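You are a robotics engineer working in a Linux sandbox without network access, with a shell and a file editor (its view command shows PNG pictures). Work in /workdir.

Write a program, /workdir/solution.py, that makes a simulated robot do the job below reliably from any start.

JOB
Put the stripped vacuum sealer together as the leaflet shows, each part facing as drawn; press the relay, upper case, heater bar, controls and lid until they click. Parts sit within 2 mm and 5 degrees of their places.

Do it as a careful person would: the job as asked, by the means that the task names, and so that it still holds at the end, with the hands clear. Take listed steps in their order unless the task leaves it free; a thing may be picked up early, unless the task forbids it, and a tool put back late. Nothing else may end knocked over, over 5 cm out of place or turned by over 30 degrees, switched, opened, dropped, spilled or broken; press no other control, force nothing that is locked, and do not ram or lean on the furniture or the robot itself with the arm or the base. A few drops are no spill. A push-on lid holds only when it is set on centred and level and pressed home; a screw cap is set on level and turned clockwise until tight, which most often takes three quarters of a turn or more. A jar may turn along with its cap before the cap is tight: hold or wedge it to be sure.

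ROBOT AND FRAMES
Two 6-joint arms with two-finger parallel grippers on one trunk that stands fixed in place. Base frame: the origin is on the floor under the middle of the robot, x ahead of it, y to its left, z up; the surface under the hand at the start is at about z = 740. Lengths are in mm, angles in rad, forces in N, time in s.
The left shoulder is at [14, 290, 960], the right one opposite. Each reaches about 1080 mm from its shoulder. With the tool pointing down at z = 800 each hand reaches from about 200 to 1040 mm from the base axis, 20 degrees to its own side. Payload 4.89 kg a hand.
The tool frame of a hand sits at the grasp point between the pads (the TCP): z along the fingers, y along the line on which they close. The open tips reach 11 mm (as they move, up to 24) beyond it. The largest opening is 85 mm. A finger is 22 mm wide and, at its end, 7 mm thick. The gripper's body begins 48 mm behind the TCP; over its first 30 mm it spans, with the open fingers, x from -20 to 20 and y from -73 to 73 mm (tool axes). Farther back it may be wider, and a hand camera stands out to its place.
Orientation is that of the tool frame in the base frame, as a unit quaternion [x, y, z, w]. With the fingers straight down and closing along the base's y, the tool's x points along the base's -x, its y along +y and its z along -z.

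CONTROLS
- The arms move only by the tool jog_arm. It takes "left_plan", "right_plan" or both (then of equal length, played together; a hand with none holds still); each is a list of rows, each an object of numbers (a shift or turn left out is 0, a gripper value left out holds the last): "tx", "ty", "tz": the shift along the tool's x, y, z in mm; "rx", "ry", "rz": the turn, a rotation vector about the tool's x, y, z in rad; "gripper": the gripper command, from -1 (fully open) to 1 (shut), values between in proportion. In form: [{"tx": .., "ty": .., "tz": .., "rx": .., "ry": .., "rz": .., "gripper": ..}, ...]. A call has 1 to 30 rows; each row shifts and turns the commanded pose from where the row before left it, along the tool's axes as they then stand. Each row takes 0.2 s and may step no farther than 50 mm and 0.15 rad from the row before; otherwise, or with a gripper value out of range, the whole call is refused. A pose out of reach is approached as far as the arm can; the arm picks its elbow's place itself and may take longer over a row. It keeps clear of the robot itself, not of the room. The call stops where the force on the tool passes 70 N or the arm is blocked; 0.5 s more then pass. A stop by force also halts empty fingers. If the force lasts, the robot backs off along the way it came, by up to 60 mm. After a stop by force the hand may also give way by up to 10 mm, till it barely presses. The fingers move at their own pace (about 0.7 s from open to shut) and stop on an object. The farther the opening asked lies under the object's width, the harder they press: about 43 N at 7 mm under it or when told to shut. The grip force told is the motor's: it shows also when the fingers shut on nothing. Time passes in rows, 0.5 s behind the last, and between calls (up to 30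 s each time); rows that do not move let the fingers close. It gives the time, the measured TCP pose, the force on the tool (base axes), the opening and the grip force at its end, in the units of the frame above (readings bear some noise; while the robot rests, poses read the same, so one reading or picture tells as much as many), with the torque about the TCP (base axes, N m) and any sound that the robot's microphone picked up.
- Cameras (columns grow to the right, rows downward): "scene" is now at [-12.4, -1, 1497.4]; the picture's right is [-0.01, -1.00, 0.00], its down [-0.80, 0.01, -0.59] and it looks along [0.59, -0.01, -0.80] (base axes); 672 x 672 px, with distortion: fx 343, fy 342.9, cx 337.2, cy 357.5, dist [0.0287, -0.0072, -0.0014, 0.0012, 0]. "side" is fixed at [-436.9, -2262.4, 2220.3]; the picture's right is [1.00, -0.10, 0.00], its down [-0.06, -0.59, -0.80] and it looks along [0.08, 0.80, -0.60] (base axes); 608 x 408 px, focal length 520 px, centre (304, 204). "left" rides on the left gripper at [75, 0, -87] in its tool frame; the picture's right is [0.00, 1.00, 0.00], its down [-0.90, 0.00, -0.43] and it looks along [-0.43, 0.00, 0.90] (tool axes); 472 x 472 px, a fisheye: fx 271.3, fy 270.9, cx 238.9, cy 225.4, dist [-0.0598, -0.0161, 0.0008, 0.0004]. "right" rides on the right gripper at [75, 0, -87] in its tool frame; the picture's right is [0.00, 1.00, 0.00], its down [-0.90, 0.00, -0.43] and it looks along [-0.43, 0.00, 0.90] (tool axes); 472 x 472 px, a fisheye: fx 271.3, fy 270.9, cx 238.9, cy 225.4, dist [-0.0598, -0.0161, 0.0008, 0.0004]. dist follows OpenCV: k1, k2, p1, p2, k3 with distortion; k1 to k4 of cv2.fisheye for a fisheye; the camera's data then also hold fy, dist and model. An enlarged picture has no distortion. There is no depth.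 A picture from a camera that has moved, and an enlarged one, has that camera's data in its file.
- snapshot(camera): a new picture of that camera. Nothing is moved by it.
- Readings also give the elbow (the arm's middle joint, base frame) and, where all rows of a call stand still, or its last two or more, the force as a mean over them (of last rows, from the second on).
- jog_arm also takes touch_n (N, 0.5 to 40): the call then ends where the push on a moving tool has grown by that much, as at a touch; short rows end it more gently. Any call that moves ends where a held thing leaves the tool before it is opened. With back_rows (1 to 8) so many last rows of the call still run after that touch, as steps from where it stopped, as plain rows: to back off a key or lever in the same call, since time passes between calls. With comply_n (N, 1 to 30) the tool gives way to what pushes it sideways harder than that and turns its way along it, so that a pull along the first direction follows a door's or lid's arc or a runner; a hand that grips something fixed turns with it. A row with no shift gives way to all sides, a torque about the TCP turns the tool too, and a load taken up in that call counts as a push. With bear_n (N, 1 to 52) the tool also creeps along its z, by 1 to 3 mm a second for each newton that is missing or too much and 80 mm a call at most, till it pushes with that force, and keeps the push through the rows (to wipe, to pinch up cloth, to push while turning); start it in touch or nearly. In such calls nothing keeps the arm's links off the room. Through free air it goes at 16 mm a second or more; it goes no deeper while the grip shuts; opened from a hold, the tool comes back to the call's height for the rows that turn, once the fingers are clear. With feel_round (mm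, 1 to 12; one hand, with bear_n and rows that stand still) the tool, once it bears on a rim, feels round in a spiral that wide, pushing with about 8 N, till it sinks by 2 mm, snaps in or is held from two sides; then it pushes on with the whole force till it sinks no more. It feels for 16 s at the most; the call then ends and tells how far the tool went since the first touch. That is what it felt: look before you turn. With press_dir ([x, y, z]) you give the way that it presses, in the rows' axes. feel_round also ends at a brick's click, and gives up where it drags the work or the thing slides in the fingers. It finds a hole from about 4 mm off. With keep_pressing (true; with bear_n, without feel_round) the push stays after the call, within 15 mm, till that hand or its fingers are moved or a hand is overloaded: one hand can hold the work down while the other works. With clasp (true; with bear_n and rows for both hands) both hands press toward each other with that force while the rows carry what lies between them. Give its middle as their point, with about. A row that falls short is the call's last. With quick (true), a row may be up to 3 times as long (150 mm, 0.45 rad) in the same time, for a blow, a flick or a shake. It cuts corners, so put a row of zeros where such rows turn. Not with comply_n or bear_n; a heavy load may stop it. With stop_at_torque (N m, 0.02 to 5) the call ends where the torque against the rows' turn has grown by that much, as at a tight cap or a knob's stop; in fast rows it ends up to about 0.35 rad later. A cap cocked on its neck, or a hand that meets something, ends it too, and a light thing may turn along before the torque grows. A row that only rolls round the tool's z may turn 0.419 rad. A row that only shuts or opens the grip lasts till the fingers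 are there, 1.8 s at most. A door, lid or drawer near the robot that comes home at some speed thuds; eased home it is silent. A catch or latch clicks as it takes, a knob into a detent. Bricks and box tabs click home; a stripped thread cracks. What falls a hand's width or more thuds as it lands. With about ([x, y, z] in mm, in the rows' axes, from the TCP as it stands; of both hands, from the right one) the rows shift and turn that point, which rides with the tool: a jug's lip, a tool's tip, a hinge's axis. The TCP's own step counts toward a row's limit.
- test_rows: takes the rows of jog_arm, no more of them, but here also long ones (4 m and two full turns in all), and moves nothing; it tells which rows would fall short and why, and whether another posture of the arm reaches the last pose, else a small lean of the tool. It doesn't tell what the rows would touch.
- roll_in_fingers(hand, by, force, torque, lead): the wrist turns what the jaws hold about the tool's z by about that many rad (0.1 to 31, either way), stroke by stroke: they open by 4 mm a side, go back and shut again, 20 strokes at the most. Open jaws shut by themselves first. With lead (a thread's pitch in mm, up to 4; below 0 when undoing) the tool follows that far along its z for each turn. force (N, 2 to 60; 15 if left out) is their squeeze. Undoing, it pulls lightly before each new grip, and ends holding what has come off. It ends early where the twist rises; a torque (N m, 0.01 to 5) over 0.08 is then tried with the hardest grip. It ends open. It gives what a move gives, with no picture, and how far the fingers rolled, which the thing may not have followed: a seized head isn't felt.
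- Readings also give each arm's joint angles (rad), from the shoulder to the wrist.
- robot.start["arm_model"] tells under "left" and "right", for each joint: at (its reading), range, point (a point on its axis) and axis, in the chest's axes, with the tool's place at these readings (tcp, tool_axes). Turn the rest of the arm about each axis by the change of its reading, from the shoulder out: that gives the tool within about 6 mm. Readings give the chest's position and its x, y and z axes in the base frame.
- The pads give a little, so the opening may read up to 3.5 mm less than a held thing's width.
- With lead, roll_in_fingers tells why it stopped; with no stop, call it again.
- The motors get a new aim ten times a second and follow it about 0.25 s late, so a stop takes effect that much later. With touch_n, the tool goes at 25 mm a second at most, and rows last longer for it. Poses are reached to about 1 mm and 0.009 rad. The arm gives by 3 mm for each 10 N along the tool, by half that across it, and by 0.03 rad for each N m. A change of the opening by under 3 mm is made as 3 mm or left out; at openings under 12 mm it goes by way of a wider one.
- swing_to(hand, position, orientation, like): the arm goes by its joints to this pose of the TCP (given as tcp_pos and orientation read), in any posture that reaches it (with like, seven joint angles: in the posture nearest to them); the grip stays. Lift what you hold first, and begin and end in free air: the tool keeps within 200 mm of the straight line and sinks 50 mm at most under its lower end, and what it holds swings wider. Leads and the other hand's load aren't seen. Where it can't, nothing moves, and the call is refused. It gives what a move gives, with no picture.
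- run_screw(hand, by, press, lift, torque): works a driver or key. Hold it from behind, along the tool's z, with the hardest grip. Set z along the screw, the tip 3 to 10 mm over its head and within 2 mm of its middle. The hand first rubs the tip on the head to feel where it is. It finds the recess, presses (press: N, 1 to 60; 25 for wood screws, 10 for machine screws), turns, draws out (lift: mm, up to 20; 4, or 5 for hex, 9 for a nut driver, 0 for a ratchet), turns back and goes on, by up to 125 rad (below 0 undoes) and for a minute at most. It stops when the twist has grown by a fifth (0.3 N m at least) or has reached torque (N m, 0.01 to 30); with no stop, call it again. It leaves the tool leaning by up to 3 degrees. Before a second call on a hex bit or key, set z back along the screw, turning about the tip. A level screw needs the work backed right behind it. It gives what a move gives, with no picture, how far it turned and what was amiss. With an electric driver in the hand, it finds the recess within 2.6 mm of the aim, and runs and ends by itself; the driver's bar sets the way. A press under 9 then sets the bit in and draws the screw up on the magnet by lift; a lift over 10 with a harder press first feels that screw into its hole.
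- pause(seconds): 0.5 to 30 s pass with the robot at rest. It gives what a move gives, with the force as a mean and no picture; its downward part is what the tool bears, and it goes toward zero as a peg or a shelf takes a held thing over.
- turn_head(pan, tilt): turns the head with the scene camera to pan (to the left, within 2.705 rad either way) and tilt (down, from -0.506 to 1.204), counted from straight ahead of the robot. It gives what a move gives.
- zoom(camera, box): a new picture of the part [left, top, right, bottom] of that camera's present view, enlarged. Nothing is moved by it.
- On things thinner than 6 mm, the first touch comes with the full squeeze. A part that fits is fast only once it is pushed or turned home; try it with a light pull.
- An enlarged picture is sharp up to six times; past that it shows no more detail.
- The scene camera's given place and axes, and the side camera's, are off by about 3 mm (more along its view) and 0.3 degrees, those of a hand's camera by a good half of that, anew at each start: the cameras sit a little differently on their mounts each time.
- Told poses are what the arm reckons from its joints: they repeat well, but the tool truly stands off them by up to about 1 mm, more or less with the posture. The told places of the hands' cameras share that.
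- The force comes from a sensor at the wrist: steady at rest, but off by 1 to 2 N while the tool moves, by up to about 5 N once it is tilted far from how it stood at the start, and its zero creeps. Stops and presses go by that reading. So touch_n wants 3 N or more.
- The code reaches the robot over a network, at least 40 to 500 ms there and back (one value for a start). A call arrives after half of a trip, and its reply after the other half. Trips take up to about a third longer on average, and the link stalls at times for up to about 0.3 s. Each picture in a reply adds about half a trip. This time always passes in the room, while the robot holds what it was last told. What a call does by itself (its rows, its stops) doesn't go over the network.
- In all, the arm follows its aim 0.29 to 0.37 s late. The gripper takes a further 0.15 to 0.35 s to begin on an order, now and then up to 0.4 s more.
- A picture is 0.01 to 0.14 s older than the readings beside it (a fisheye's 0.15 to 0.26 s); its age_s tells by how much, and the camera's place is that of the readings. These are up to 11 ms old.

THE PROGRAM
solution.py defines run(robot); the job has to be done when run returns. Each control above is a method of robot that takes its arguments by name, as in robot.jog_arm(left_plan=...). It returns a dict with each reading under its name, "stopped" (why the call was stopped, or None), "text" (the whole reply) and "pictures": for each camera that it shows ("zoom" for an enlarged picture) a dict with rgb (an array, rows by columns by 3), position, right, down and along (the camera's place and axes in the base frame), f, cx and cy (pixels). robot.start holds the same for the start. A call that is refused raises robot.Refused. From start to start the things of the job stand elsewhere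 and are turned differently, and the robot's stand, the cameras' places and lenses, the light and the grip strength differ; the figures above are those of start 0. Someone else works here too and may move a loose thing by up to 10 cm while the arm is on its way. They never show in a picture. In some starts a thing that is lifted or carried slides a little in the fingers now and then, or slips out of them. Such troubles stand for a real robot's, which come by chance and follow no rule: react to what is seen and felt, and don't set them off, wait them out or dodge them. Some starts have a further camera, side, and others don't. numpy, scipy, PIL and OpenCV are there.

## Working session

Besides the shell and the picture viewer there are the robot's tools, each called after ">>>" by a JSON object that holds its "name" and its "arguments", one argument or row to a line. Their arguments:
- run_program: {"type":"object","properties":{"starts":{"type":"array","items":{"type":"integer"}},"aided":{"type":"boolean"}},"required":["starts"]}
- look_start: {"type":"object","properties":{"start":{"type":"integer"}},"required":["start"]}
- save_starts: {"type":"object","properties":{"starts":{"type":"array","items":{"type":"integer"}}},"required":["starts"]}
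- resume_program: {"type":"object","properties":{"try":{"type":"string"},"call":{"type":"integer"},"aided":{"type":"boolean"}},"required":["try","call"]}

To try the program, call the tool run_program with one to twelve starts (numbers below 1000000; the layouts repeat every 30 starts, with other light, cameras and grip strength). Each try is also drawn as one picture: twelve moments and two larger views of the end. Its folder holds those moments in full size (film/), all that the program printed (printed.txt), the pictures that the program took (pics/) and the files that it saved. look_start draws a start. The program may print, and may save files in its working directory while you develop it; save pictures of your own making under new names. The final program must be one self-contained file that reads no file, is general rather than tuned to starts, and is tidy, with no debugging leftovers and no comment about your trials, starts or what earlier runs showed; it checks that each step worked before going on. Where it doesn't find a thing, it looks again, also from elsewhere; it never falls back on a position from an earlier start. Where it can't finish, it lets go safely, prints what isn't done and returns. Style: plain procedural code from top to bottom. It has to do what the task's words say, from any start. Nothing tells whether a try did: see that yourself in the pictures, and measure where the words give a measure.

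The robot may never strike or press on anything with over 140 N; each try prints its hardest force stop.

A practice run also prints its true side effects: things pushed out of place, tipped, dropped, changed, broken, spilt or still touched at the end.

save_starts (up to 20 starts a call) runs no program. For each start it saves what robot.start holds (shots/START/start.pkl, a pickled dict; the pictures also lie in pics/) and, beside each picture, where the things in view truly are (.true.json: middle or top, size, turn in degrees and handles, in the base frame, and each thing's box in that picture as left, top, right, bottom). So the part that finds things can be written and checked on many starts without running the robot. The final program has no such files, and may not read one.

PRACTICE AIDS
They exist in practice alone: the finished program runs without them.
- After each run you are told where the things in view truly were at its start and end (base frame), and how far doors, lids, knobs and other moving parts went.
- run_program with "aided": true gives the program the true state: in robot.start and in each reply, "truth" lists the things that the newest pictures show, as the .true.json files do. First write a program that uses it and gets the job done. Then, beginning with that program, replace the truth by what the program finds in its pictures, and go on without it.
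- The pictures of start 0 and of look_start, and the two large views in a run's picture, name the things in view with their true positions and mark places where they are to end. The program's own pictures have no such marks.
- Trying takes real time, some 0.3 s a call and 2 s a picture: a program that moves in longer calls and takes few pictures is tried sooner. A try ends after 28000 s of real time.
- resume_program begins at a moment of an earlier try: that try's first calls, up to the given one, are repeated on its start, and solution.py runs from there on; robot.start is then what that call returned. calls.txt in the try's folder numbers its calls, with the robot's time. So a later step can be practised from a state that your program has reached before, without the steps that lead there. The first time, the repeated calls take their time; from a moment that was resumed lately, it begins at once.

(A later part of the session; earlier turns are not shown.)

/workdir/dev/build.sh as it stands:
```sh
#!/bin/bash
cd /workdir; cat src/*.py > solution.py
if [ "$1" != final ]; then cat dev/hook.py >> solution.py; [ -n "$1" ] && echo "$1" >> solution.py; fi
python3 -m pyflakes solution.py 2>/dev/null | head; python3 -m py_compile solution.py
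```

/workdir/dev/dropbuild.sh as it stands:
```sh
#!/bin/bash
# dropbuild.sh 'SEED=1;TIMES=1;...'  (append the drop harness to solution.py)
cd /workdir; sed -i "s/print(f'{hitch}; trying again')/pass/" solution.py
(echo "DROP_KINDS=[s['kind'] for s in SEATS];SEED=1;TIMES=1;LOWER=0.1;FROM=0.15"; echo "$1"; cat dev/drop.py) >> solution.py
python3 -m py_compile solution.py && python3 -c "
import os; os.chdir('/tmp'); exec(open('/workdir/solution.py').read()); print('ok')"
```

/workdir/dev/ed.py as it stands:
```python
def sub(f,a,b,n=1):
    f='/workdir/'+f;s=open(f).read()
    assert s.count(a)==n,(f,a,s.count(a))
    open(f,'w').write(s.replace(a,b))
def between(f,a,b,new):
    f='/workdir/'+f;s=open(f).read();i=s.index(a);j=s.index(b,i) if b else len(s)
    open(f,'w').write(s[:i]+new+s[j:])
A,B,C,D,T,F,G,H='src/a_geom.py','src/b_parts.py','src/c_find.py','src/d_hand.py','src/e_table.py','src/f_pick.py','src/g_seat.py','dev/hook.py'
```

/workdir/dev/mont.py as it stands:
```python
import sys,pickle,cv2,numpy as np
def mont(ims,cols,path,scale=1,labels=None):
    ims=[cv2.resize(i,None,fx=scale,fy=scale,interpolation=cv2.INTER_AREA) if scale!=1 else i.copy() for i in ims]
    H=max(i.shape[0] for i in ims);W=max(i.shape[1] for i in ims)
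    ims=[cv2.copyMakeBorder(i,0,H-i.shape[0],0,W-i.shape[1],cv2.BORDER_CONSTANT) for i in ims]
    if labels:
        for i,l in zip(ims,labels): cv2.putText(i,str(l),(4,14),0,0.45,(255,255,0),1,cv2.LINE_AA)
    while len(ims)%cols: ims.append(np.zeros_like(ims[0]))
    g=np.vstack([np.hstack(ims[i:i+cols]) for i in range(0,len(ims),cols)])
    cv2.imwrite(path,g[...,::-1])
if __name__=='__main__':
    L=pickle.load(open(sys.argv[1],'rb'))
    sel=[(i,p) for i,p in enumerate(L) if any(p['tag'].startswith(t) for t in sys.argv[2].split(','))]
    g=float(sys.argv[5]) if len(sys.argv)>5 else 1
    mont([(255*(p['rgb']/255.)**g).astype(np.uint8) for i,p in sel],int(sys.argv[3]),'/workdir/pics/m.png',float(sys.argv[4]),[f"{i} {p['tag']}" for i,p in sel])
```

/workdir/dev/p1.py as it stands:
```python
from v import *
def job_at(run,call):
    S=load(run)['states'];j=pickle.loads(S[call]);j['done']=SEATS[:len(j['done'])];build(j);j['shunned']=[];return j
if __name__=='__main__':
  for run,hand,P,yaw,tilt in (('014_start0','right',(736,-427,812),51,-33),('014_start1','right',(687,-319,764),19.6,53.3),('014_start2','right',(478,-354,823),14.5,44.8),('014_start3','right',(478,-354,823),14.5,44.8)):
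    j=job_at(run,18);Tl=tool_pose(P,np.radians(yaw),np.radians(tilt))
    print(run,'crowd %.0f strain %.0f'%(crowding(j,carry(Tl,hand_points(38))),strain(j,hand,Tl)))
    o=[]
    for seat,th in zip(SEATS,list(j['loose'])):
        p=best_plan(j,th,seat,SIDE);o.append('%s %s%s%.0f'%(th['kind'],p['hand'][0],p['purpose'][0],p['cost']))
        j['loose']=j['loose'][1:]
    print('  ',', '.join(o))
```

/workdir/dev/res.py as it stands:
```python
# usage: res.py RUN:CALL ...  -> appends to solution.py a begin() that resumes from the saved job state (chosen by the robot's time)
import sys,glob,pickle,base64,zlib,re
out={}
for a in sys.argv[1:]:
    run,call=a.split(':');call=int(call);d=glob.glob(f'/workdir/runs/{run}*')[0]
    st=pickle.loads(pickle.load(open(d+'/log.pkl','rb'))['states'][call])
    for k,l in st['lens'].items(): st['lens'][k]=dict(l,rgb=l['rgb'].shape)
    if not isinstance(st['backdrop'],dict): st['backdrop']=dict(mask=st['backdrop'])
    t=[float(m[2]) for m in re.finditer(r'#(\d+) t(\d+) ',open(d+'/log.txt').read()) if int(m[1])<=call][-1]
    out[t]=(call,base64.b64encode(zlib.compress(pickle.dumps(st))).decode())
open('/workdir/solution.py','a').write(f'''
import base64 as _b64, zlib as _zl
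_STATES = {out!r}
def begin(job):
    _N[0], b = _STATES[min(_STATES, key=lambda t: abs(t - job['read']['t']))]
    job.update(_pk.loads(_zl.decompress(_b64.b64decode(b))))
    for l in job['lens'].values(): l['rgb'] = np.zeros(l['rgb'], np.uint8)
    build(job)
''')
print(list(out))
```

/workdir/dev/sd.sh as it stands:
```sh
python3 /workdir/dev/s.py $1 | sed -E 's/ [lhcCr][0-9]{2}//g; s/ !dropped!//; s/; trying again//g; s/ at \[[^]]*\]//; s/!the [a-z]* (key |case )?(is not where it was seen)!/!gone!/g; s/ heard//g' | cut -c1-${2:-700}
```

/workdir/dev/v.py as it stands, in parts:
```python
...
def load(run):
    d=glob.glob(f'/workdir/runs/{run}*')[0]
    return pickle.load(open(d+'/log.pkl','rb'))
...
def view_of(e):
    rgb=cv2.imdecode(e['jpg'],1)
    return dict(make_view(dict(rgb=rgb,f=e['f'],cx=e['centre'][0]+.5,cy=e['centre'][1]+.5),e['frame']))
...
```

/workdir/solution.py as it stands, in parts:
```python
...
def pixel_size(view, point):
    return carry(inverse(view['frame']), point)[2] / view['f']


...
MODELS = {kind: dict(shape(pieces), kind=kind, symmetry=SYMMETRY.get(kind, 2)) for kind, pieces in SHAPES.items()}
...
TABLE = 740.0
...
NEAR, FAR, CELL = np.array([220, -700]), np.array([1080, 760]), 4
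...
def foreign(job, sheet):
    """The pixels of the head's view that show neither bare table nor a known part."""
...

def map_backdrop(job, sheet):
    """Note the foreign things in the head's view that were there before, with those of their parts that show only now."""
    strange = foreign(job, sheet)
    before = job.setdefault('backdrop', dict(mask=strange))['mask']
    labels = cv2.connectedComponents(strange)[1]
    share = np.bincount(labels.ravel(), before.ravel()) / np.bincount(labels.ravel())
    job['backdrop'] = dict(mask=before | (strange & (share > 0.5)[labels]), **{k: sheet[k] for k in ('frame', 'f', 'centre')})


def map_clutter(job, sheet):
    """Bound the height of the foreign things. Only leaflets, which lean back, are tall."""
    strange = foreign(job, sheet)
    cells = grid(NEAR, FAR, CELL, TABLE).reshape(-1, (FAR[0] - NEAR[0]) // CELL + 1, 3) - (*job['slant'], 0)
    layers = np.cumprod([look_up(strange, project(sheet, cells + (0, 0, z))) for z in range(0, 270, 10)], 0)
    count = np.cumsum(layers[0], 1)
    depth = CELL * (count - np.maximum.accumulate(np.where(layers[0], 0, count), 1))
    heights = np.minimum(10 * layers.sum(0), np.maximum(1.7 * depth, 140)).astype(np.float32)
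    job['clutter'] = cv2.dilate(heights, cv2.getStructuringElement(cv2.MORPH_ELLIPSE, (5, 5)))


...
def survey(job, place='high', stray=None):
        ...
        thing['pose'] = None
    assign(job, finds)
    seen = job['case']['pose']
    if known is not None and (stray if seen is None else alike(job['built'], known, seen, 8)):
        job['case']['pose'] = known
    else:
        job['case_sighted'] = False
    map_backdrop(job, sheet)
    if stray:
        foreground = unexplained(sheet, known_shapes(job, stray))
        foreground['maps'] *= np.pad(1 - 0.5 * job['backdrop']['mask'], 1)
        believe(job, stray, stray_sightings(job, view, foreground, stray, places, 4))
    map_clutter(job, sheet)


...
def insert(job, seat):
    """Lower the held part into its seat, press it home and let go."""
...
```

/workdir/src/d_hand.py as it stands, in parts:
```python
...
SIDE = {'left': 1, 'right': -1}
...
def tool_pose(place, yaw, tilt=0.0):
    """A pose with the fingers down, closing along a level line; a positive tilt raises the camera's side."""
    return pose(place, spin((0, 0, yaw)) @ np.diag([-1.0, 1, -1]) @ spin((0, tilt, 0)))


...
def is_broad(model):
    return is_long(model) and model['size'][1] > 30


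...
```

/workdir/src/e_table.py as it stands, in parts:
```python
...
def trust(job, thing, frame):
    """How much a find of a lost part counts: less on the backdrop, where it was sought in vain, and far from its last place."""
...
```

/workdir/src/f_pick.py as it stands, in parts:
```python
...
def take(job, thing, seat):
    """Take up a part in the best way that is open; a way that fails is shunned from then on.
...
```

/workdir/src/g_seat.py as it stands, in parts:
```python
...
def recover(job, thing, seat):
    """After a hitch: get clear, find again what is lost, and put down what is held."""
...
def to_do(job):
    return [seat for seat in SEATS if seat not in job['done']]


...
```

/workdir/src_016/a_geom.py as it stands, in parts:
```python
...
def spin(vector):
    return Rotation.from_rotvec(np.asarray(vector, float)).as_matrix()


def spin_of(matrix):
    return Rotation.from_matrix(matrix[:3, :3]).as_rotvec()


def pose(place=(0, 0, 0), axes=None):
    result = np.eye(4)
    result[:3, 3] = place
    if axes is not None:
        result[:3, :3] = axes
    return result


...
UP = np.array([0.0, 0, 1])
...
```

```bash
cd /workdir; sed -i "s/return is_long(model) and model\['size'\]\[1\] > 30/return bool(is_long(model) and model['size'][1] > 30)/" src/d_hand.py; cat > dev/smoke.py <<'EOF'
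# smoke.py RUN CALL HEADVIEW HANDVIEWS..: run the recovery offline on stored views with a kinematic stand-in for the robot
import lib
from p1 import *
G_=lib.__dict__
run,call=sys.argv[1],int(sys.argv[2]);V=load(run)['views'];j=job_at(run,call)
if not isinstance(j['backdrop'],dict): j['backdrop']=dict(mask=j['backdrop'])
class Rob:
    class Refused(Exception): pass
    P={h:tool_pose((470,330*s,1220),0) for h,s in SIDE.items()};W=dict(left=70,right=70)
    def read(s):
        r=dict(text='',stopped=None)
        for h in SIDE: r.update({h+'_tcp_pos':s.P[h][:3,3],h+'_orientation':Rotation.from_matrix(s.P[h][:3,:3]).as_quat(),h+'_width':s.W[h],h+'_contact_force':[0,0,0]})
        return r
    def jog_arm(s,**k):
        for h in SIDE:
            for r in k.get(h+'_plan',[]):
                a=[r.get(x,0) for x in('tx','ty','tz','rx','ry','rz')];assert np.linalg.norm(a[:3])<=50 and np.linalg.norm(a[3:])<=.15
                s.P[h]=s.P[h]@pose(a[:3],spin(a[3:]))
                if 'gripper' in r: s.W[h]=(1-r['gripper'])*42.5
        return s.read()
    def test_rows(s,**k): return s.read()
    def pause(s,**k): return s.read()
R=Rob();j.update(robot=R,read=R.read(),aim={h:R.P[h][:3,:3] for h in SIDE},parked={},shunned=[],refuted=[],searches=0,grips=0,detour=40)
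G_['head_view']=lambda job:view_of(V[int(sys.argv[3])])
ids=[int(x) for x in sys.argv[4:]]
G_['look']=lambda *a:view_of(V[ids.pop(0) if len(ids)>1 else ids[0]])
seat=to_do(j)[0];th=[t for t in j['loose'] if t['kind']==seat['kind']][0]
th.update(last=j['case']['pose'][:3,3]+100*UP,pose=None,fell=True,strayed=True)
_b=believe
def bel(job,thing,found):
    _b(job,thing,found);print('believe',[('%.2f*%.2f'%(r,trust(job,thing,f)),f[:3,3].round()) for r,f in found[:4]],thing['pose'] is not None and thing['pose'][:3,3])
G_['believe']=bel
t0=time.time();recover(j,th,seat);print(time.time()-t0)
for n in range(3):
    if th['pose'] is None: break
    try: take(j,th,seat)
    except Hitch as h: print(h,th['pose'] is not None and (th['pose'][:3,3],np.degrees(spin_of(th['pose']))),{h:(p[:3,3].round(),p[:3,2].round(2)) for h,p in R.P.items()})
    if n==0: j['grips']=2;th['known']=True
EOF
cd dev; python3 smoke.py 024_start8 375 89 90 91; python3 smoke.py 024_start0 224 60 61 62; python3 smoke.py 024_start2 496 118 119
```

```text
believe [('0.42*0.88', array([545.,  65., 779.])), ('0.38*0.88', array([551.,  58., 784.])), ('0.38*0.92', array([530.,  71., 808.])), ('0.38*0.88', array([544.,  71., 786.]))] [545.57  64.85 779.4 ]
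5.61978816986084
the tray was not between the fingers False {'left': (array([543.,  65., 812.]), array([ 0., -0., -1.])), 'right': (array([ 420., -660., 1030.]), array([ 0.,  0., -1.]))}
believe [('0.26*0.26', array([715., -14., 765.])), ('0.25*0.26', array([715., -14., 758.])), ('0.25*0.25', array([723., -11., 754.])), ('0.22*0.25', array([723., -19., 753.]))] False
believe [('0.16*0.27', array([694., -16., 763.])), ('0.16*0.74', array([692., -15., 740.])), ('0.15*0.75', array([686., -20., 754.])), ('0.15*0.74', array([692., -11., 737.]))] False
believe [('0.26*0.26', array([715., -14., 765.])), ('0.25*0.26', array([715., -14., 758.])), ('0.25*0.25', array([723., -11., 754.])), ('0.22*0.25', array([723., -19., 753.]))] False
believe [('0.14*0.27', array([695.,  -7., 765.])), ('0.14*0.75', array([691., -25., 740.])), ('0.14*0.77', array([683.,  -1., 767.])), ('0.14*0.75', array([692., -26., 741.]))] False
believe [('0.26*0.26', array([715., -14., 765.])), ('0.25*0.26', array([715., -14., 758.])), ('0.25*0.25', array([723., -11., 754.])), ('0.22*0.25', array([723., -19., 753.]))] False
believe [('0.10*0.79', array([ 645., -100.,  740.])), ('0.09*0.78', array([ 643., -104.,  736.])), ('0.09*0.27', array([ 691., -100.,  766.])), ('0.08*0.74', array([ 698., -100.,  754.]))] False
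believe [('0.26*0.26', array([715., -14., 765.])), ('0.25*0.26', array([715., -14., 758.])), ('0.25*0.25', array([723., -11., 754.])), ('0.22*0.25', array([723., -19., 753.]))] [715.75 -72.5  740.  ]
401.005731344223
the upper case lies elsewhere (array([718.42, -30.22, 753.3 ]), array([   0.  ,   -0.  , -110.01])) {'left': (array([ 420.,  660., 1030.]), array([ 0.,  0., -1.])), 'right': (array([756., -65., 896.]), array([ 0.,  0., -1.]))}
the upper case needed more room (array([703.42, -37.22, 753.3 ]), array([   0.  ,   -0.  , -110.01])) {'left': (array([703., -37., 859.]), array([ 0.,  0., -1.])), 'right': (array([ 420., -660., 1030.]), array([ 0.,  0., -1.]))}
the upper case was not between the fingers False {'left': (array([ 420.,  660., 1030.]), array([ 0.,  0., -1.])), 'right': (array([765., -32., 793.]), array([-0.32,  0.12, -0.94]))}
believe [('0.20*0.78', array([544., 273., 795.])), ('0.18*0.78', array([544., 273., 794.])), ('0.17*0.86', array([608.,  62., 817.])), ('0.15*0.74', array([579., 281., 752.]))] False
believe [] False
believe [('0.20*0.78', array([544., 273., 795.])), ('0.18*0.78', array([544., 273., 794.])), ('0.17*0.86', array([608.,  62., 817.])), ('0.15*0.74', array([579., 281., 752.]))] False
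believe [] False
believe [('0.20*0.78', array([544., 273., 795.])), ('0.18*0.78', array([544., 273., 794.])), ('0.17*0.86', array([608.,  62., 817.])), ('0.15*0.74', array([579., 281., 752.]))] [543.77 272.84 792.98]
67.54401302337646
the knob is not where it was seen False {'left': (array([618., 262., 865.]), array([ 0.,  0., -1.])), 'right': (array([ 420., -660., 1030.]), array([ 0.,  0., -1.]))}
```

```bash
cd /workdir/dev; cat > /tmp/e2.py <<'EOF'
from ed import *
between(T,'def map_backdrop','def map_clutter','''def map_backdrop(job, sheet, model):
    """Note what in the head's view is not a lost part: foreign things that were there at first, or are too big for it."""
    side = int(1.5 * np.sort(model['size'])[1] / pixel_size(sheet, np.r_[(NEAR + FAR) / 2, TABLE])) + 9
    big = cv2.morphologyEx(foreign(job, sheet), cv2.MORPH_OPEN, np.ones((side, side), np.uint8))
    job['backdrop'] = dict(mask=job['foreign'] | big, **{key: sheet[key] for key in ('frame', 'f', 'centre')})


''')
sub(T,'''    map_backdrop(job, sheet)
    if stray:
''','''    if stray:
        map_backdrop(job, sheet, MODELS[stray['kind']])
''')
sub(T,'''    strange = foreign(job, sheet)
    cells''','''    strange = foreign(job, sheet)
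    job.setdefault('foreign', strange)
    cells''')
EOF
python3 -c "import sys;sys.path.insert(0,'.');exec(open('/tmp/e2.py').read())"
sed -i "s/if not isinstance(st\['backdrop'\],dict): .*/if 'foreign' not in st: st['foreign']=st.pop('backdrop')/" res.py; sed -i "s/^if not isinstance(j\['backdrop'\],dict): .*/if 'foreign' not in j: j['foreign']=j.pop('backdrop')/" smoke.py
python3 smoke.py 024_start0 224 60 61 62 & timeout 100 python3 -u smoke.py 024_start4 736 175 176 | head -2; wait; cd ..; bash dev/build.sh; bash dev/dropbuild.sh 'SEED=2;DROP_KINDS=[s["kind"] for s in SEATS[7:]]'; python3 dev/res.py 024_start0:224 024_start8:375 024_start2:496 024_start4:736; python3 -m py_compile solution.py
```

```text
believe [('0.16*0.71', array([ 515., -190.,  752.])), ('0.15*0.20', array([843., 197., 752.])), ('0.15*0.63', array([ 435., -287.,  740.])), ('0.15*0.71', array([ 523., -201.,  740.]))] False
believe [] False
believe [('0.42*0.73', array([715., -14., 765.])), ('0.41*0.72', array([723., -11., 754.])), ('0.37*0.72', array([720., -18., 756.])), ('0.36*0.72', array([723., -15., 757.]))] [720.28 -16.   763.94]
73.46817827224731
the upper case was not between the fingers False {'left': (array([ 420.,  660., 1030.]), array([ 0.,  0., -1.])), 'right': (array([765., -31., 792.]), array([-0.32,  0.11, -0.94]))}
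ok
[443.0, 770.0, 1080.0, 1642.0]
Traceback (most recent call last):
  File "/workdir/dev/smoke.py", line 33, in <module>
    t0=time.time();recover(j,th,seat);print(time.time()-t0)
                   ~~~~~~~^^^^^^^^^^^
  File "/workdir/src/g_seat.py", line 228, in recover
    search_again(job, thing)
    ~~~~~~~~~~~~^^^^^^^^^^^^
  File "/workdir/src/g_seat.py", line 203, in search_again
    survey(job, 'aside' if number % 2 else 'high', thing)
    ~~~~~~^^^^^^^^^^^^^^^^^^^^^^^^^^^^^^^^^^^^^^^^^^^^^^^
  File "/workdir/src/e_table.py", line 297, in survey
    believe(job, stray, stray_sightings(job, view, foreground, stray, places, 4))
    ~~~~~~~^^^^^^^^^^^^^^^^^^^^^^^^^^^^^^^^^^^^^^^^^^^^^^^^^^^^^^^^^^^^^^^^^^^^^^
  File "/workdir/dev/smoke.py", line 31, in bel
    _b(job,thing,found);print('believe',[('%.2f*%.2f'%(r,trust(job,thing,f)),f[:3,3].round()) for r,f in found[:4]],thing['pose'] is not None and thing['pose'][:3,3])
                        ~~~~~^^^^^^^^^^^^^^^^^^^^^^^^^^^^^^^^^^^^^^^^^^^^^^^^^^^^^^^^^^^^^^^^^^^^^^^^^^^^^^^^^^^^^^^^^^^^^^^^^^^^^^^^^^^^^^^^^^^^^^^^^^^^^^^^^^^^^^^^^
BrokenPipeError: [Errno 32] Broken pipe
```

>>> {"name": "resume_program", "arguments": {
  "try": "024_start0",
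  "call": 224,
  "aided": true
}}

```text
start 0: the program ran to its end; ended at 3177 s after 1302 calls; force stops 0; side effects: none; picture: runs/029_start0/film.png
truly, at the start (base frame, mm): lower case middle [542.0, -50.0, 754.0], turned -173.0 degrees; transformer middle [463.0, -365.0, 759.0], turned -179.0 degrees; small pump middle [618.0, -453.0, 757.0], turned -41.0 degrees; air valve middle [508.0, -288.0, 757.0], turned -26.0 degrees; air filter middle [579.0, -276.0, 750.0], turned 5.0 degrees; air pipe middle [823.0, -459.0, 748.0], turned 33.0 degrees; control board middle [760.0, -324.0, 748.0], turned -89.0 degrees; drip tray middle [644.0, 440.0, 747.0], turned 27.0 degrees; oblong gasket middle [779.0, 247.0, 746.0], turned 173.0 degrees; relay middle [700.0, -324.0, 747.0], turned 82.0 degrees; upper case middle [796.0, -44.0, 766.0], turned -89.0 degrees; heater bar middle [632.0, 316.0, 746.0], turned -6.0 degrees; lid catch middle [665.0, -286.0, 746.0], turned 93.0 degrees; lid catch middle [745.0, -414.0, 746.0], turned 51.0 degrees; green key top middle [894.0, -340.0, 747.0], turned 78.0 degrees; orange key top middle [886.0, -403.0, 747.0], turned 154.0 degrees
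truly, at the end (base frame, mm): lower case middle [542.0, -50.0, 754.0], turned -173.0 degrees; transformer middle [639.0, -77.0, 765.0], turned -172.0 degrees; small pump middle [547.0, -89.0, 763.0], turned -173.0 degrees; air valve middle [458.0, -100.0, 763.0], turned 7.0 degrees; air filter middle [440.0, -37.0, 756.0], turned 7.0 degrees; air pipe middle [488.0, -97.0, 781.0], turned 7.0 degrees; control board middle [591.0, -18.0, 759.0], turned 7.0 degrees; drip tray middle [540.0, -28.0, 781.0], turned 7.0 degrees; oblong gasket middle [539.0, -28.0, 784.0], turned 7.0 degrees; relay middle [491.0, -31.0, 756.0], turned 7.0 degrees; upper case middle [542.0, -50.0, 786.0], turned -173.0 degrees; heater bar middle [535.0, 5.0, 780.0], turned 7.0 degrees; lid catch middle [666.0, -4.0, 783.0], turned 7.0 degrees; lid catch middle [410.0, -36.0, 783.0], turned -173.0 degrees; green key top middle [516.0, -95.0, 804.0], turned 8.0 degrees; orange key top middle [481.0, -100.0, 804.0], turned -172.0 degrees
The sealer is put together.
```

>>> {"name": "resume_program", "arguments": {
  "try": "024_start8",
  "call": 375,
  "aided": true
}}

```text
start 8: the program ran to its end; ended at 1623 s after 336 calls; force stops 0; side effects: none; picture: runs/030_start8/film.png
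truly, at the start (base frame, mm): lower case middle [512.0, 51.0, 754.0], turned 31.0 degrees; transformer middle [630.0, -194.0, 759.0], turned 19.0 degrees; small pump middle [741.0, -320.0, 757.0], turned 16.0 degrees; air valve middle [736.0, -152.0, 757.0], turned -128.0 degrees; air filter middle [540.0, -113.0, 750.0], turned -178.0 degrees; air pipe middle [730.0, -221.0, 748.0], turned 95.0 degrees; control board middle [609.0, -300.0, 748.0], turned 180.0 degrees; drip tray middle [717.0, 391.0, 747.0], turned -3.0 degrees; oblong gasket middle [720.0, 504.0, 746.0], turned -177.0 degrees; relay middle [817.0, -351.0, 747.0], turned -28.0 degrees; upper case middle [793.0, 35.0, 766.0], turned -90.0 degrees; heater bar middle [759.0, 436.0, 746.0], turned -4.0 degrees; lid catch middle [905.0, -216.0, 746.0], turned 18.0 degrees; lid catch middle [966.0, -227.0, 746.0], turned -177.0 degrees; green key top middle [775.0, -166.0, 747.0], turned 113.0 degrees; orange key top middle [923.0, -289.0, 747.0], turned -6.0 degrees
truly, at the end (base frame, mm): lower case middle [511.0, 50.0, 754.0], turned 31.0 degrees; drip tray middle [543.0, 67.0, 789.0], turned 28.0 degrees; oblong gasket middle [720.0, 504.0, 746.0], turned -177.0 degrees; upper case middle [511.0, 50.0, 786.0], turned 31.0 degrees; heater bar middle [759.0, 436.0, 746.0], turned -4.0 degrees; lid catch middle [905.0, -216.0, 746.0], turned 18.0 degrees; lid catch middle [966.0, -227.0, 746.0], turned -177.0 degrees; green key top middle [775.0, -166.0, 747.0], turned 113.0 degrees; orange key top middle [923.0, -289.0, 747.0], turned -6.0 degrees; blue key top middle [493.0, -156.0, 747.0], turned 1.0 degrees; display module middle [491.0, -341.0, 746.0], turned 92.0 degrees; timer knob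 middle [853.0, -178.0, 747.0], turned 174.0 degrees; dark lid middle [580.0, 296.0, 752.0], turned -164.0 degrees; white box front wall middle [470.0, 653.0, 741.0], turned to -0.0 degrees (shut 90.0, open 0.0); white box wall top middle [470.0, 625.0, 741.0], turned to -0.0 degrees (shut 90.0, open 0.0); white box left front ear middle [354.0, 651.0, 741.0], turned to -0.0 degrees (shut 90.0, open 0.0)
truly, parts that move: white box front wall turns from 90 (shut) to 0 (open) degrees: -0 at the start, -0 to -0 on the way, -0 at the end; white box wall top turns from 90 (shut) to 0 (open) degrees: -0 at the start, -0 to -0 on the way, -0 at the end; white box left front ear turns from 90 (shut) to 0 (open) degrees: -0 at the start, -0 to -0 on the way, -0 at the end; white box right front ear turns from 90 (shut) to 0 (open) degrees: -0 at the start, -0 to -0 on the way, -0 at the end; white box inner wall turns from 90 (shut) to 0 (open) degrees: 0 at the start, 0 to 0 on the way, 0 at the end
Not fitted: tray, heater, gasket, knob, catch, catch, blue key, orange key, green key, display, lid
```

>>> {"name": "resume_program", "arguments": {
  "try": "024_start2",
  "call": 496,
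  "aided": true
}}

```text
start 2: the program ran to its end; ended at 3533 s after 1153 calls; force stops 0; side effects: none; picture: runs/031_start2/film.png
truly, at the start (base frame, mm): lower case middle [578.0, 135.0, 754.0], turned -90.0 degrees; transformer middle [505.0, -67.0, 759.0], turned -108.0 degrees; small pump middle [806.0, -247.0, 757.0], turned 164.0 degrees; air valve middle [591.0, -266.0, 757.0], turned -100.0 degrees; air filter middle [816.0, -172.0, 750.0], turned 21.0 degrees; air pipe middle [754.0, -65.0, 748.0], turned -67.0 degrees; control board middle [466.0, -135.0, 748.0], turned 4.0 degrees; drip tray middle [510.0, 572.0, 747.0], turned 46.0 degrees; oblong gasket middle [466.0, 448.0, 746.0], turned 169.0 degrees; relay middle [653.0, -221.0, 747.0], turned -178.0 degrees; upper case middle [739.0, 151.0, 766.0], turned -89.0 degrees; heater bar middle [751.0, 517.0, 746.0], turned -13.0 degrees; lid catch middle [693.0, -184.0, 746.0], turned -144.0 degrees; lid catch middle [457.0, -359.0, 746.0], turned -166.0 degrees; green key top middle [604.0, -166.0, 747.0], turned 109.0 degrees; orange key top middle [446.0, -235.0, 747.0], turned 41.0 degrees
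truly, at the end (base frame, mm): 
truly, parts that move: white box front wall turns from 90 (shut) to 0 (open) degrees: -0 at the start, -0 to -0 on the way, -0 at the end; white box left front ear turns from 90 (shut) to 0 (open) degrees: -0 at the start, -0 to -0 on the way, -0 at the end; white box right front ear turns from 90 (shut) to 0 (open) degrees: -0 at the start, -0 to -0 on the way, -0 at the end; white box inner wall turns from 90 (shut) to 0 (open) degrees: 0 at the start, 0 to 0 on the way, 0 at the end; white box wall top turns from 90 (shut) to 0 (open) degrees: -0 at the start, -0 to -0 on the way, -0 at the end
Not fitted: display, lid
```

>>> {"name": "resume_program", "arguments": {
  "try": "024_start4",
  "call": 736,
  "aided": true
}}

```text
start 4: the program ran to its end; ended at 2461 s after 375 calls; force stops 0; side effects: none; picture: runs/032_start4/film.png
truly, at the start (base frame, mm): lower case middle [519.0, -16.0, 754.0], turned -91.0 degrees; transformer middle [399.0, -158.0, 759.0], turned 114.0 degrees; small pump middle [620.0, -322.0, 757.0], turned -23.0 degrees; air valve middle [338.0, -229.0, 757.0], turned -135.0 degrees; air filter middle [751.0, -340.0, 750.0], turned -89.0 degrees; air pipe middle [625.0, -235.0, 748.0], turned -66.0 degrees; control board middle [859.0, -340.0, 748.0], turned -18.0 degrees; drip tray middle [612.0, 338.0, 747.0], turned 0.0 degrees; oblong gasket middle [596.0, 291.0, 746.0], turned 3.0 degrees; relay middle [511.0, -256.0, 747.0], turned -151.0 degrees; upper case middle [692.0, 2.0, 766.0], turned -91.0 degrees; heater bar middle [506.0, 435.0, 746.0], turned -18.0 degrees; lid catch middle [433.0, -287.0, 746.0], turned 64.0 degrees; lid catch middle [520.0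, -199.0, 746.0], turned -24.0 degrees; green key top middle [558.0, -434.0, 747.0], turned -14.0 degrees; orange key top middle [606.0, -384.0, 747.0], turned -177.0 degrees
truly, at the end (base frame, mm): lower case middle [518.0, -16.0, 754.0], turned -91.0 degrees; drip tray middle [497.0, -15.0, 781.0], turned 89.0 degrees; oblong gasket middle [497.0, -16.0, 784.0], turned -91.0 degrees; upper case middle [518.0, -16.0, 786.0], turned -91.0 degrees; heater bar middle [463.0, -15.0, 780.0], turned -91.0 degrees; lid catch middle [433.0, -287.0, 746.0], turned 64.0 degrees; lid catch middle [520.0, -199.0, 746.0], turned -24.0 degrees; green key top middle [558.0, -434.0, 747.0], turned -14.0 degrees; orange key top middle [606.0, -384.0, 747.0], turned -177.0 degrees; blue key top middle [562.0, -255.0, 747.0], turned 21.0 degrees; display module middle [513.0, -364.0, 746.0], turned -25.0 degrees; dark lid middle [600.0, 212.0, 752.0], turned -2.0 degrees; white box middle [370.0, 708.0, 741.0], turned 0.0 degrees; white box front wall middle [370.0, 603.0, 741.0], turned to -0.0 degrees (shut 90.0, open 0.0); white box right side middle [485.0, 708.0, 741.0], turned to 0.0 degrees (shut 90.0, open 0.0); white box right front ear middle [485.0, 601.0, 741.0], turned to -0.0 degrees (shut 90.0, open 0.0)
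truly, parts that move: white box front wall turns from 90 (shut) to 0 (open) degrees: -0 at the start, -0 to -0 on the way, -0 at the end; white box right side turns from 90 (shut) to 0 (open) degrees: 0 at the start, 0 to 0 on the way, 0 at the end; white box right front ear turns from 90 (shut) to 0 (open) degrees: -0 at the start, -0 to -0 on the way, -0 at the end
Not fitted: knob, catch, catch, blue key, orange key, green key, display, lid
```

```bash
cd /workdir; for r in 029 030 031 032; do bash dev/sd.sh $r 1500 | grep -E '^#|!|end' | sed -E 's/ s[0-9]{2}//g; s/the (left|right) hand was stopped on its way/stop/g; s/ k[0-9.]+//g; s/the [a-z ]* was not between the fingers/miss/g; s/the [a-z ]* lies elsewhere/else/g' | cut -c1-700; done
```

```text
# 029_start0
upper case@224: !? all in place True! T !DROP table! SURVEY Prf42 Prf42 T !? all in place True! T >13.2 >1.3 SNAP >-0.3
tray@309: Pls41 Pls41 T !DROP case! SURVEY Plf44 T Plt0 Plt0 T Plt0 T Plt1 T Plt0 T Plt1 T Plt0 T Plt2 T Plt0 T T >1.1 >-0.1 [-0.1] [-0.1]
heater@505: T !DROP table! SURVEY Plf43 Plf43 T Plt0 Plt0 T Plt1 T Plt0 T Plt0 T T >13.0 >1.5 >1.7 SNAP [0.1]
gasket@637: T !DROP case! SURVEY Pls169 Pls170 !stop! Prs171 Prs171 !stop! Pls197 Pls197 !the gasket needed more room! Prs91 Prs84 T >1.2 >0.2 [-0.8] [-0.7]
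knob@737: T !DROP table! SURVEY Prt0 T Prt1 Prt0 T T >15.0 >2.3 SNAP >-2.5
catch@815: Prt2 Prt2 T T !DROP case! SURVEY Prf55 Prf42 T Prt0 T Prt0 Prt0 T T >12.7 >1.3 SNAP >-2.1
catch@928: Prf40 Prf40 T Prt1 Prt1 T T !DROP case! SURVEY no  catch SURVEY no  catch Prf70 Prf70 T Prt0 T Prt1 Prt0 T T >14.2 >1.2 SNAP >0.1
blue key@1072: T THUD !DROP case! SURVEY Prf46 Prt1 T Prt0 Prt0 T T >10.5 SNAP >-0.0
orange key@1148: T !DROP case! SURVEY Prf42 Prf40 T Prt0 Prt0 T Prt0 Prt0 T T >9.6 SNAP >0.2
green key@1252: T !DROP case! SURVEY Prf47 Prf42 T Prt0 Prt0 T Prt0 Prt0 T T >9.3 SNAP >0.2
display@1358: T !DROP case! SURVEY Prf42 Prf42 T T >10.2 >4.7 >10.9 >1.8 SNAP >0.5
lid@1432: !? all in place True! T !DROP table! SURVEY Plf42 Plf42 T !? all in place True! T >10.9 >2.2 SNAP >0.6
end 1698 s real, 1526 calls, 285 views
# 030_start8
tray@375: T !DROP case! SURVEY Plf174 Plf188 !stop! Prf190 Prf190 !stop! Plf202 Plf200 !the tray needed more room! Prf61 Prf212 !stop! Plf215 Plf212 !stop! Prf221 Prf227 !the tray could not be taken up! Plf105 Plf257 !stop! Plf272 Plf242 !stop! Plf254 Plf256 !the tray needed more room! Prf137 Prf263 !stop! Plf262 Plf268 !stop! Prf297 Prf304 !the tray could not be taken up! SURVEY Plf178 Plf217 !miss! Prf148 !else! Plf306 Plf312 !stop! Prf319 Prf314 !the tray needed more room! Prf196 Prf340 !stop! Plf348 Plf344 !stop! Plf358 Plf362 !the tray could not be taken up! SURVEY Prf693 !else! Prf378 Prf367 !stop! Plf367 Plf365 !stop! Prf377 Prf424 !the tray needed more room!
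end 552 s real, 711 calls, 54 views
# 031_start2
knob@496: T !DROP case! SURVEY no  knob SURVEY no  knob Plf41 !else! Plf217 Plf378 !miss! SURVEY Plf40 Plf390 !stop! Prf398 !else! Prf235 !else! Plf290 !else! Plf58 Plf58 !the knob needed more room! Plt25 Plf66 !miss! SURVEY Plf60 Plf62 !miss! Plf310 !else! Plf352 Plf151 !the knob could not be taken up! SURVEY Prf304 Prf308 !stop! Prf349 Prf391 !miss! SURVEY Plf41 Plf42 !the knob needed more room! Prf44 Prf43 T Prs37 Prt1 T Prt1 Prt2 T Prs37 Prs37 T >14.8 >2.6 SNAP >-2.3
catch@817: Prf40 Prf40 T Prt0 Prt0 T !the left hand cannot get there! T !DROP table! SURVEY Plt4 T Plt1 Plt0 T T >12.6 >1.1 SNAP >-3.0
catch@939: Plt11 Plf50 T Plt0 Plt1 T T THUD !DROP table! SURVEY Plt0 T Plt1 Plt0 T T >12.8 >1.0 SNAP >-0.4
blue key@1048: T !DROP table! SURVEY Plf41 Plf41 T Plt0 Plt0 T T >10.4 SNAP >-0.2
orange key@1124: T !DROP case! SURVEY Prf42 Prt2 T Prt0 Prt0 T T >10.6 SNAP >0.3
green key@1208: T !DROP case! SURVEY Plt5 T T >10.2 >4.8 >10.1 SNAP >1.5
display@1274: T !DROP case! SURVEY Plf41 Plf41 T Plt0 Plf70 T Plt1 Plt1 T Plt0 T Plt0 Plt1 T Plt0 T Plt0 Plt1 T Plt0 T Plt0 Plt1 T Plt0 T Plt0 Plt1 T Plt0 T Plt0 Plt1 T Plt0 T Plt0 Plt1 T Plt0 T Plt0 Plt1 T Plt0 T Plt0 Plt1 T Plt0 T Plt0 Plt1 T Plt0 T Plt0 Plt1 T
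end 1256 s real, 1649 calls, 215 views
# 032_start4
knob@736: T !DROP case! SURVEY no  knob Plf40 s !gone! SURVEY no  knob Prf41 Prf40 !miss! SURVEY Prf84 Prf45 !miss! Prf1524 Prf1573 !the knob needed more room! Plf390 !the left hand cannot get there! Plf404 !the left hand cannot get there! Prf419 Prf2088 !stop! Plf2114 !the left hand cannot get there! Plf2133 !the left hand cannot get there! Prf2160 Prt2632 !stop! Plt2485 Plf2471 !the knob could not be taken up! SURVEY Plf365 Plf46 !miss! Plf40 Plf40 !miss! SURVEY Plf372 !else! Prf310 Prf445 !stop! Plf447 Plf433 !stop! Prf444 Prf451 !stop! Plf452 Plf430 !the knob could not be taken up! Plf51 Plf51 !miss! SURVEY Plf386 !else! Prf332 Prf465 !stop! Plf466 Plf167 !the knob needed more room! Plf8
end 425 s real, 1111 calls, 62 views
```

```bash
cd /workdir; grep -v 'ranked' runs/030_start8/log.txt | cut -c1-200 | awk '/needed more room/{exit} {print}' | tail -22; python3 dev/v.py 031 | tr ' ' '\n' | grep -i 'display' | head -24 | tr '\n' ' '; awk '/== display/{f=1} f' runs/031_start2/log.txt | grep -E 'sightings|located|plan|triang|put down' | cut -c1-220 | sed -n '4,32p'
```

```text
  located tray [544.9 63.0 788.1 | 90.0 0.0 -151.1] [541.55  69.09 788.08]
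  plan 190.3 right 14.0 21.0 fetch
   #429 t876 r n17  -> [541.6  69.9 859.1] y28.2 t0.1 F[-0.1, 0.0, 0.3] w20.3/0 
   #430 t879 r n12 {'touch_n': 8} -> [541.9  68.9 826.7] y28.2 t0.1 F[0.3, 0.4, 1.3] w20.9/0 TOUCH 10 
 HITCH the right hand was stopped on its way
   #431 t880 r n2  -> [541.6  69.  889.5] y28.2 t-0.1 F[0.3, 0.1, -0.3] w20.3/0 
  plan 202.3 left 14.0 21.0 fetch
   #433 t887 r n21  -> [ 416.4 -660.3 1024.7] y-0.2 t0.5 F[0.3, -0.2, 0.1] w69.6/0 
   #434 t888 r n3  -> [ 420.4 -660.1 1029.9] y-0.2 t0.5 F[0.2, -0.3, -0.4] w69.6/0 
   #436 t893 l n19  -> [540.6  69.9 902.7] y-61.2 t0.4 F[0.5, 0.0, -0.4] w69.9/0 
   #437 t894 l n3  -> [541.6  68.6 905.9] y-61.2 t0.4 F[0.5, -0.1, -0.6] w69.9/0 
     sightings v10 ['0.32', '0.32', '0.30', '0.30', '0.25', '0.24'] [534.9 75.2 789.7 | 95.8 -8.4 32.2] [([542.0, 69.0, 789.0], 29.0, 0)]
   #439 t904 l n4  -> [580.9  90.1 916.8] y-61.2 t0.4 F[0.1, -1.1, -0.6] w69.9/0 
  triangulated [538.9 68.5 785.1 | 5.7 -8.1 31.8] [538.42  67.41 792.03]
  located tray [538.4 67.4 785.0 | -0.0 0.0 32.2] [538.42  67.41 792.03]
  plan 200.1 left 16 23 fetch
   #442 t911 l n11  -> [538.1  67.6 862.3] y-12.9 t0.4 F[0.8, -0.1, -0.1] w0.0/25 
   #443 t914 l n10 {'touch_n': 8} -> [538.5  67.6 832.8] y-12.9 t0.4 F[0.5, -0.1, -0.4] w0.0/25 
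   #444 t918 l n25 {'touch_n': 4} -> [539.2  68.4 819.9] y-12.9 t0.4 F[0.6, -0.7, 1.1] w0.0/25 TOUCH 16 
   #445 t922 l n17 {'touch_n': 10} -> [547.4  53.6 820.1] y-12.9 t0.4 F[0.4, -0.4, -0.4] w0.0/25 
   #446 t923 l n2  -> [547.   54.  865.1] y-12.9 t0.2 F[0.2, 0.3, -0.2] w0.0/24 
  dragged [547.4 53.6 785.0 | -0.0 0.0 32.2]
142:locate:display 143:locate:display 144:close_on:display 145:survey:display 146:locate:display 147:locate:display 148:close_on:display 149:locate:display 150:locate:display 151:close_on:display 152:locate:display 153:locate:display 154:close_on:display 155:locate:display 156:locate:display 157:close_on:display 158:locate:display 159:locate:display 160:close_on:display 161:locate:display 162:locate:display 163:close_on:display 164:locate:display 165:locate:display   plan 3.2 left 44 58 seat
  held [0.9 -0.4 30.4 | 179.8 0.0 90.1] vs plan [1.0 -0.4 0.5 | -0.0 -0.2 0.1]
     sightings v145 ['0.37', '0.25', '0.24', '0.22', '0.21', '0.19'] [477.4 64.8 750.0 | 90.0 -0.0 77.5] [([485.0, 60.0, 750.0], 77.0, 90)]
  plan 41.0 left 44.0 58.0 fetch
     sightings v146 ['0.52', '0.44', '0.41', '0.35', '0.28', '0.27'] [478.5 62.2 750.0 | 90.0 -0.0 76.9] [([485.0, 60.0, 750.0], 77.0, 90)]
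  located display [478.4 62.2 750.0 | 90.0 -0.0 77.0] [485.23  60.65 750.  ]
  plan 41.0 left 44.0 58.0 fetch
  held [7.8 -0.0 22.4 | -89.9 0.0 89.6] vs plan [0.7 0.0 -0.5 | -0.0 0.1 -0.4]
  put down
  plan 0.0 left 44.0 58.0 turn
     sightings v149 ['0.58', '0.48', '0.36', '0.30', '0.30', '0.25'] [452.4 352.4 750.0 | 90.0 -0.0 -73.0] [([446.0, 350.0, 750.0], 107.0, 90)]
  located display [452.4 352.3 750.0 | 90.0 0.0 -73.2] [445.7  350.23 750.  ]
  plan 70.1 left 44.0 58.0 fetch
  held [-6.4 -0.6 18.3 | -90.1 0.0 -89.8] vs plan [0.6 -0.6 -0.6 | 0.0 0.1 0.2]
  put down
  plan 0.9 left 44.0 58.0 turn
     sightings v152 ['0.51', '0.48', '0.33', '0.26', '0.20', '0.18'] [449.6 355.8 750.0 | 90.0 -0.0 -43.4] [([445.0, 350.0, 750.0], 137.0, 90)]
  located display [449.6 355.7 750.0 | 90.0 -0.0 -43.4] [444.8  350.55 750.  ]
  plan 0.9 left 44.0 58.0 turn
  held [-9.9 -0.5 27.1 | -125.7 -0.1 -90.1] vs plan [-0.4 -0.5 1.3 | -0.1 0.2 -0.1]
  put down
  plan 0.3 left 44 58 seat
     sightings v155 ['0.47', '0.36', '0.32', '0.32', '0.30', '0.25'] [444.4 351.0 754.1 | -180.0 0.0 106.3] [([445.0, 350.0, 746.0], 107.0, 180)]
  located display [444.4 350.5 754.1 | 180.0 -0.0 106.8] [444.36 350.54 747.05]
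  plan 0.0 left 44.0 58.0 turn
  held [2.1 -0.3 15.9 | -54.6 0.0 90.0] vs plan [0.3 -0.3 -1.7 | -0.0 -0.2 0.0]
  put down
  plan 0.2 left 44.0 58.0 turn
     sightings v158 ['0.54', '0.44', '0.32', '0.29', '0.21', '0.16'] [450.4 356.8 750.0 | 90.0 -0.0 -43.3] [([446.0, 351.0, 750.0], 137.0, 90)]
```

```bash
cd /workdir; ls runs/032_start4/ runs/032_start4/film | head -30; grep -E 'believe|DROP|sightings' runs/032_start4/log.txt | head -12 | cut -c1-200;  echo; awk '/== catch/{exit} {print}' runs/031_start2/log.txt | grep -E 'believe|DROP|sightings|triang|located' | cut -c1-200 | head -24; echo; awk '/== tray/{f=1} /== heater/{exit} f' runs/029_start0/log.txt | grep -E 'sightings|located' | cut -c1-190
```

```text
runs/032_start4/:
calls.txt
film
film.png
log.pkl
log.txt
pics
printed.txt
solution.py

runs/032_start4/film:
00_1641s.png
01_1733s.png
02_1733s.png
03_1826s.png
04_1924s.png
05_2027s.png
06_2027s.png
07_2135s.png
08_2248s.png
09_2371s.png
10_2371s.png
11_2461s.png
     sightings v0 ['0.67']
     sightings v2 ['0.64']
 HITCH DROP case at [580.  -7. 850.]
     sightings v5 ['0.18', '0.15', '0.15', '0.15', '0.14', '0.14'] [508.6 -194.7 752.0 | 90.0 0.0 66.9] [([597.0, -41.0, 752.0], -44.0, 90)]
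  believe None
     sightings v6 ['0.53', '0.41', '0.19', '0.17', '0.16', '0.16'] [717.6 120.0 752.0 | 90.0 -0.0 -1.9] [([597.0, -41.0, 752.0], -44.0, 90)]
  believe [717.6 120.0 752.0 | 90.0 0.0 -1.9]
     sightings v7 [] [] [([597.0, -41.0, 752.0], -44.0, 90)]
     sightings v8 ['0.18', '0.16', '0.16', '0.15', '0.15', '0.15'] [519.2 -199.2 740.0 | 0.0 0.0 4.9] [([597.0, -41.0, 752.0], -44.0, 90)]
  believe None
     sightings v9 ['0.17', '0.15', '0.15', '0.15', '0.14', '0.14'] [465.2 -58.5 816.8 | 84.8 -20.6 89.7] [([597.0, -41.0, 752.0], -44.0, 90)]
  believe [465.2 -58.6 817.4 | 90.0 -0.0 88.8]

     sightings v0 ['0.56']
  located knob [614.2 -41.3 740.0 | -0.0 0.0 7.1] [614.2  -41.34 747.  ]
 HITCH DROP case at [618. 153. 852.]
     sightings v3 ['0.20', '0.19', '0.17', '0.16', '0.16', '0.16'] [543.9 272.8 794.1 | 102.9 -0.3 -2.6] [([616.0, 48.0, 810.0], -70.0, 0)]
  believe None
     sightings v4 ['0.16', '0.15', '0.15', '0.15', '0.14', '0.14'] [547.5 272.3 786.4 | 87.1 2.8 0.9] [([616.0, 48.0, 810.0], -70.0, 0)]
  believe None
     sightings v5 ['0.19', '0.19', '0.16', '0.16', '0.16', '0.15'] [544.2 273.0 793.7 | 102.7 -0.5 -2.6] [([616.0, 48.0, 810.0], -70.0, 0)]
  believe None
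     sightings v6 ['0.20', '0.19', '0.19', '0.18', '0.16', '0.16'] [728.7 272.4 752.0 | 90.0 -0.0 -128.8] [([616.0, 48.0, 810.0], -70.0, 0)]
  believe [728.7 272.4 752.0 | 90.0 -0.0 -128.8]
     sightings v7 ['0.15', '0.13', '0.13', '0.12', '0.12', '0.12'] [681.7 314.4 749.5 | 88.6 -19.7 -172.2] [([616.0, 48.0, 810.0], -70.0, 0)]
     sightings v8 ['0.23', '0.21', '0.21', '0.20', '0.20', '0.20'] [667.3 328.4 782.6 | 87.0 -0.6 0.4] [([616.0, 48.0, 810.0], -70.0, 0)]
  triangulated [662.8 314.5 757.2 | 93.1 -19.0 179.3] [662.75 321.51 756.88]
  located knob [662.7 314.5 756.9 | 90.0 0.0 179.8] [662.75 321.51 756.88]
     sightings v10 ['0.21', '0.20', '0.20', '0.19', '0.19', '0.18'] [762.3 314.1 751.4 | 77.3 15.4 170.4] [([616.0, 48.0, 810.0], -70.0, 0)]
  believe [544.0 273.0 792.6 | 90.0 0.0 -2.7]
     sightings v11 ['0.17', '0.15', '0.14', '0.12', '0.11', '0.11'] [548.1 261.6 772.8 | 85.8 16.9 179.1] [([616.0, 48.0, 810.0], -70.0, 0)]
  triangulated [546.7 272.1 769.8 | 93.1 4.3 0.3] [546.7  265.06 769.41]
  located knob [546.7 272.1 769.4 | 90.0 0.0 0.1] [546.7  265.06 769.41]
     sightings v13 ['0.14', '0.13', '0.13', '0.13', '0.12', '0.11'] [586.4 305.3 751.0 | 89.2 -0.3 -163.9] [([616.0, 48.0, 810.0], -70.0, 0)]
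     sightings v14 ['0.16', '0.14', '0.14', '0.14', '0.13', '0.13'] [629.9 310.0 752.0 | 90.0 -0.0 179.6] [([616.0, 48.0, 810.0], -70.0, 0)]
     sightings v15 ['0.28', '0.27', '0.26', '0.17', '0.16', '0.15'] [662.0 326.7 785.0 | 88.1 -0.4 0.9] [([616.0, 48.0, 810.0], -70.0, 0)]
     sightings v16 ['0.28', '0.26', '0.16', '0.15', '0.15', '0.14'] [672.6 327.5 782.8 | 87.4 18.7 0.2] [([616.0, 48.0, 810.0], -70.0, 0)]

     sightings v24 ['0.85', '0.55', '0.36']
  located tray [644.1 440.3 740.0 | 0.0 -0.0 27.0] [644.07 440.27 747.  ]
     sightings v29 ['0.78', '0.76', '0.55', '0.47', '0.23'] [559.0 51.8 740.0 | -0.0 0.0 11.0] [([558.0, 52.0, 747.0], 11.0, 0)]
     sightings v30 ['0.87', '0.77', '0.59', '0.58', '0.57', '0.55'] [559.1 52.1 740.0 | -0.0 -0.0 10.8] [([558.0, 52.0, 747.0], 11.0, 0)]
  located tray [559.2 52.0 754.0 | 180.0 0.0 -169.2] [559.25  52.02 747.  ]
     sightings v35 ['0.42', '0.42', '0.36', '0.33', '0.33', '0.31'] [394.9 123.8 740.0 | -0.0 0.0 160.8] [([395.0, 125.0, 747.0], -19.0, 0)]
  located tray [394.8 124.2 754.0 | 180.0 -0.0 160.4] [394.81 124.17 747.  ]
     sightings v42 ['0.68', '0.68', '0.48', '0.46', '0.44', '0.40'] [445.9 198.7 754.0 | -180.0 0.0 -79.9] [([445.0, 200.0, 747.0], 100.0, 180)]
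  located tray [445.8 199.0 754.0 | -180.0 -0.0 -79.9] [445.78 198.96 747.  ]
     sightings v49 ['0.70', '0.65', '0.60', '0.50', '0.48', '0.42'] [446.1 199.7 740.0 | -0.0 0.0 99.7] [([446.0, 200.0, 747.0], -80.0, 0)]
  located tray [446.1 199.9 754.0 | -180.0 -0.0 -80.3] [446.07 199.86 747.  ]
     sightings v56 ['0.79', '0.79', '0.52', '0.49', '0.48', '0.45'] [445.8 300.4 754.0 | 180.0 0.0 69.1] [([446.0, 300.0, 747.0], -111.0, 180)]
  located tray [445.7 300.3 754.0 | 180.0 0.0 69.1] [445.75 300.27 747.  ]
     sightings v63 ['0.70', '0.51', '0.49', '0.47', '0.42', '0.33'] [395.8 125.0 740.0 | 0.0 0.0 158.8] [([395.0, 125.0, 747.0], -21.0, 0)]
  located tray [395.6 125.1 740.0 | -0.0 0.0 158.8] [395.57 125.06 747.  ]
```

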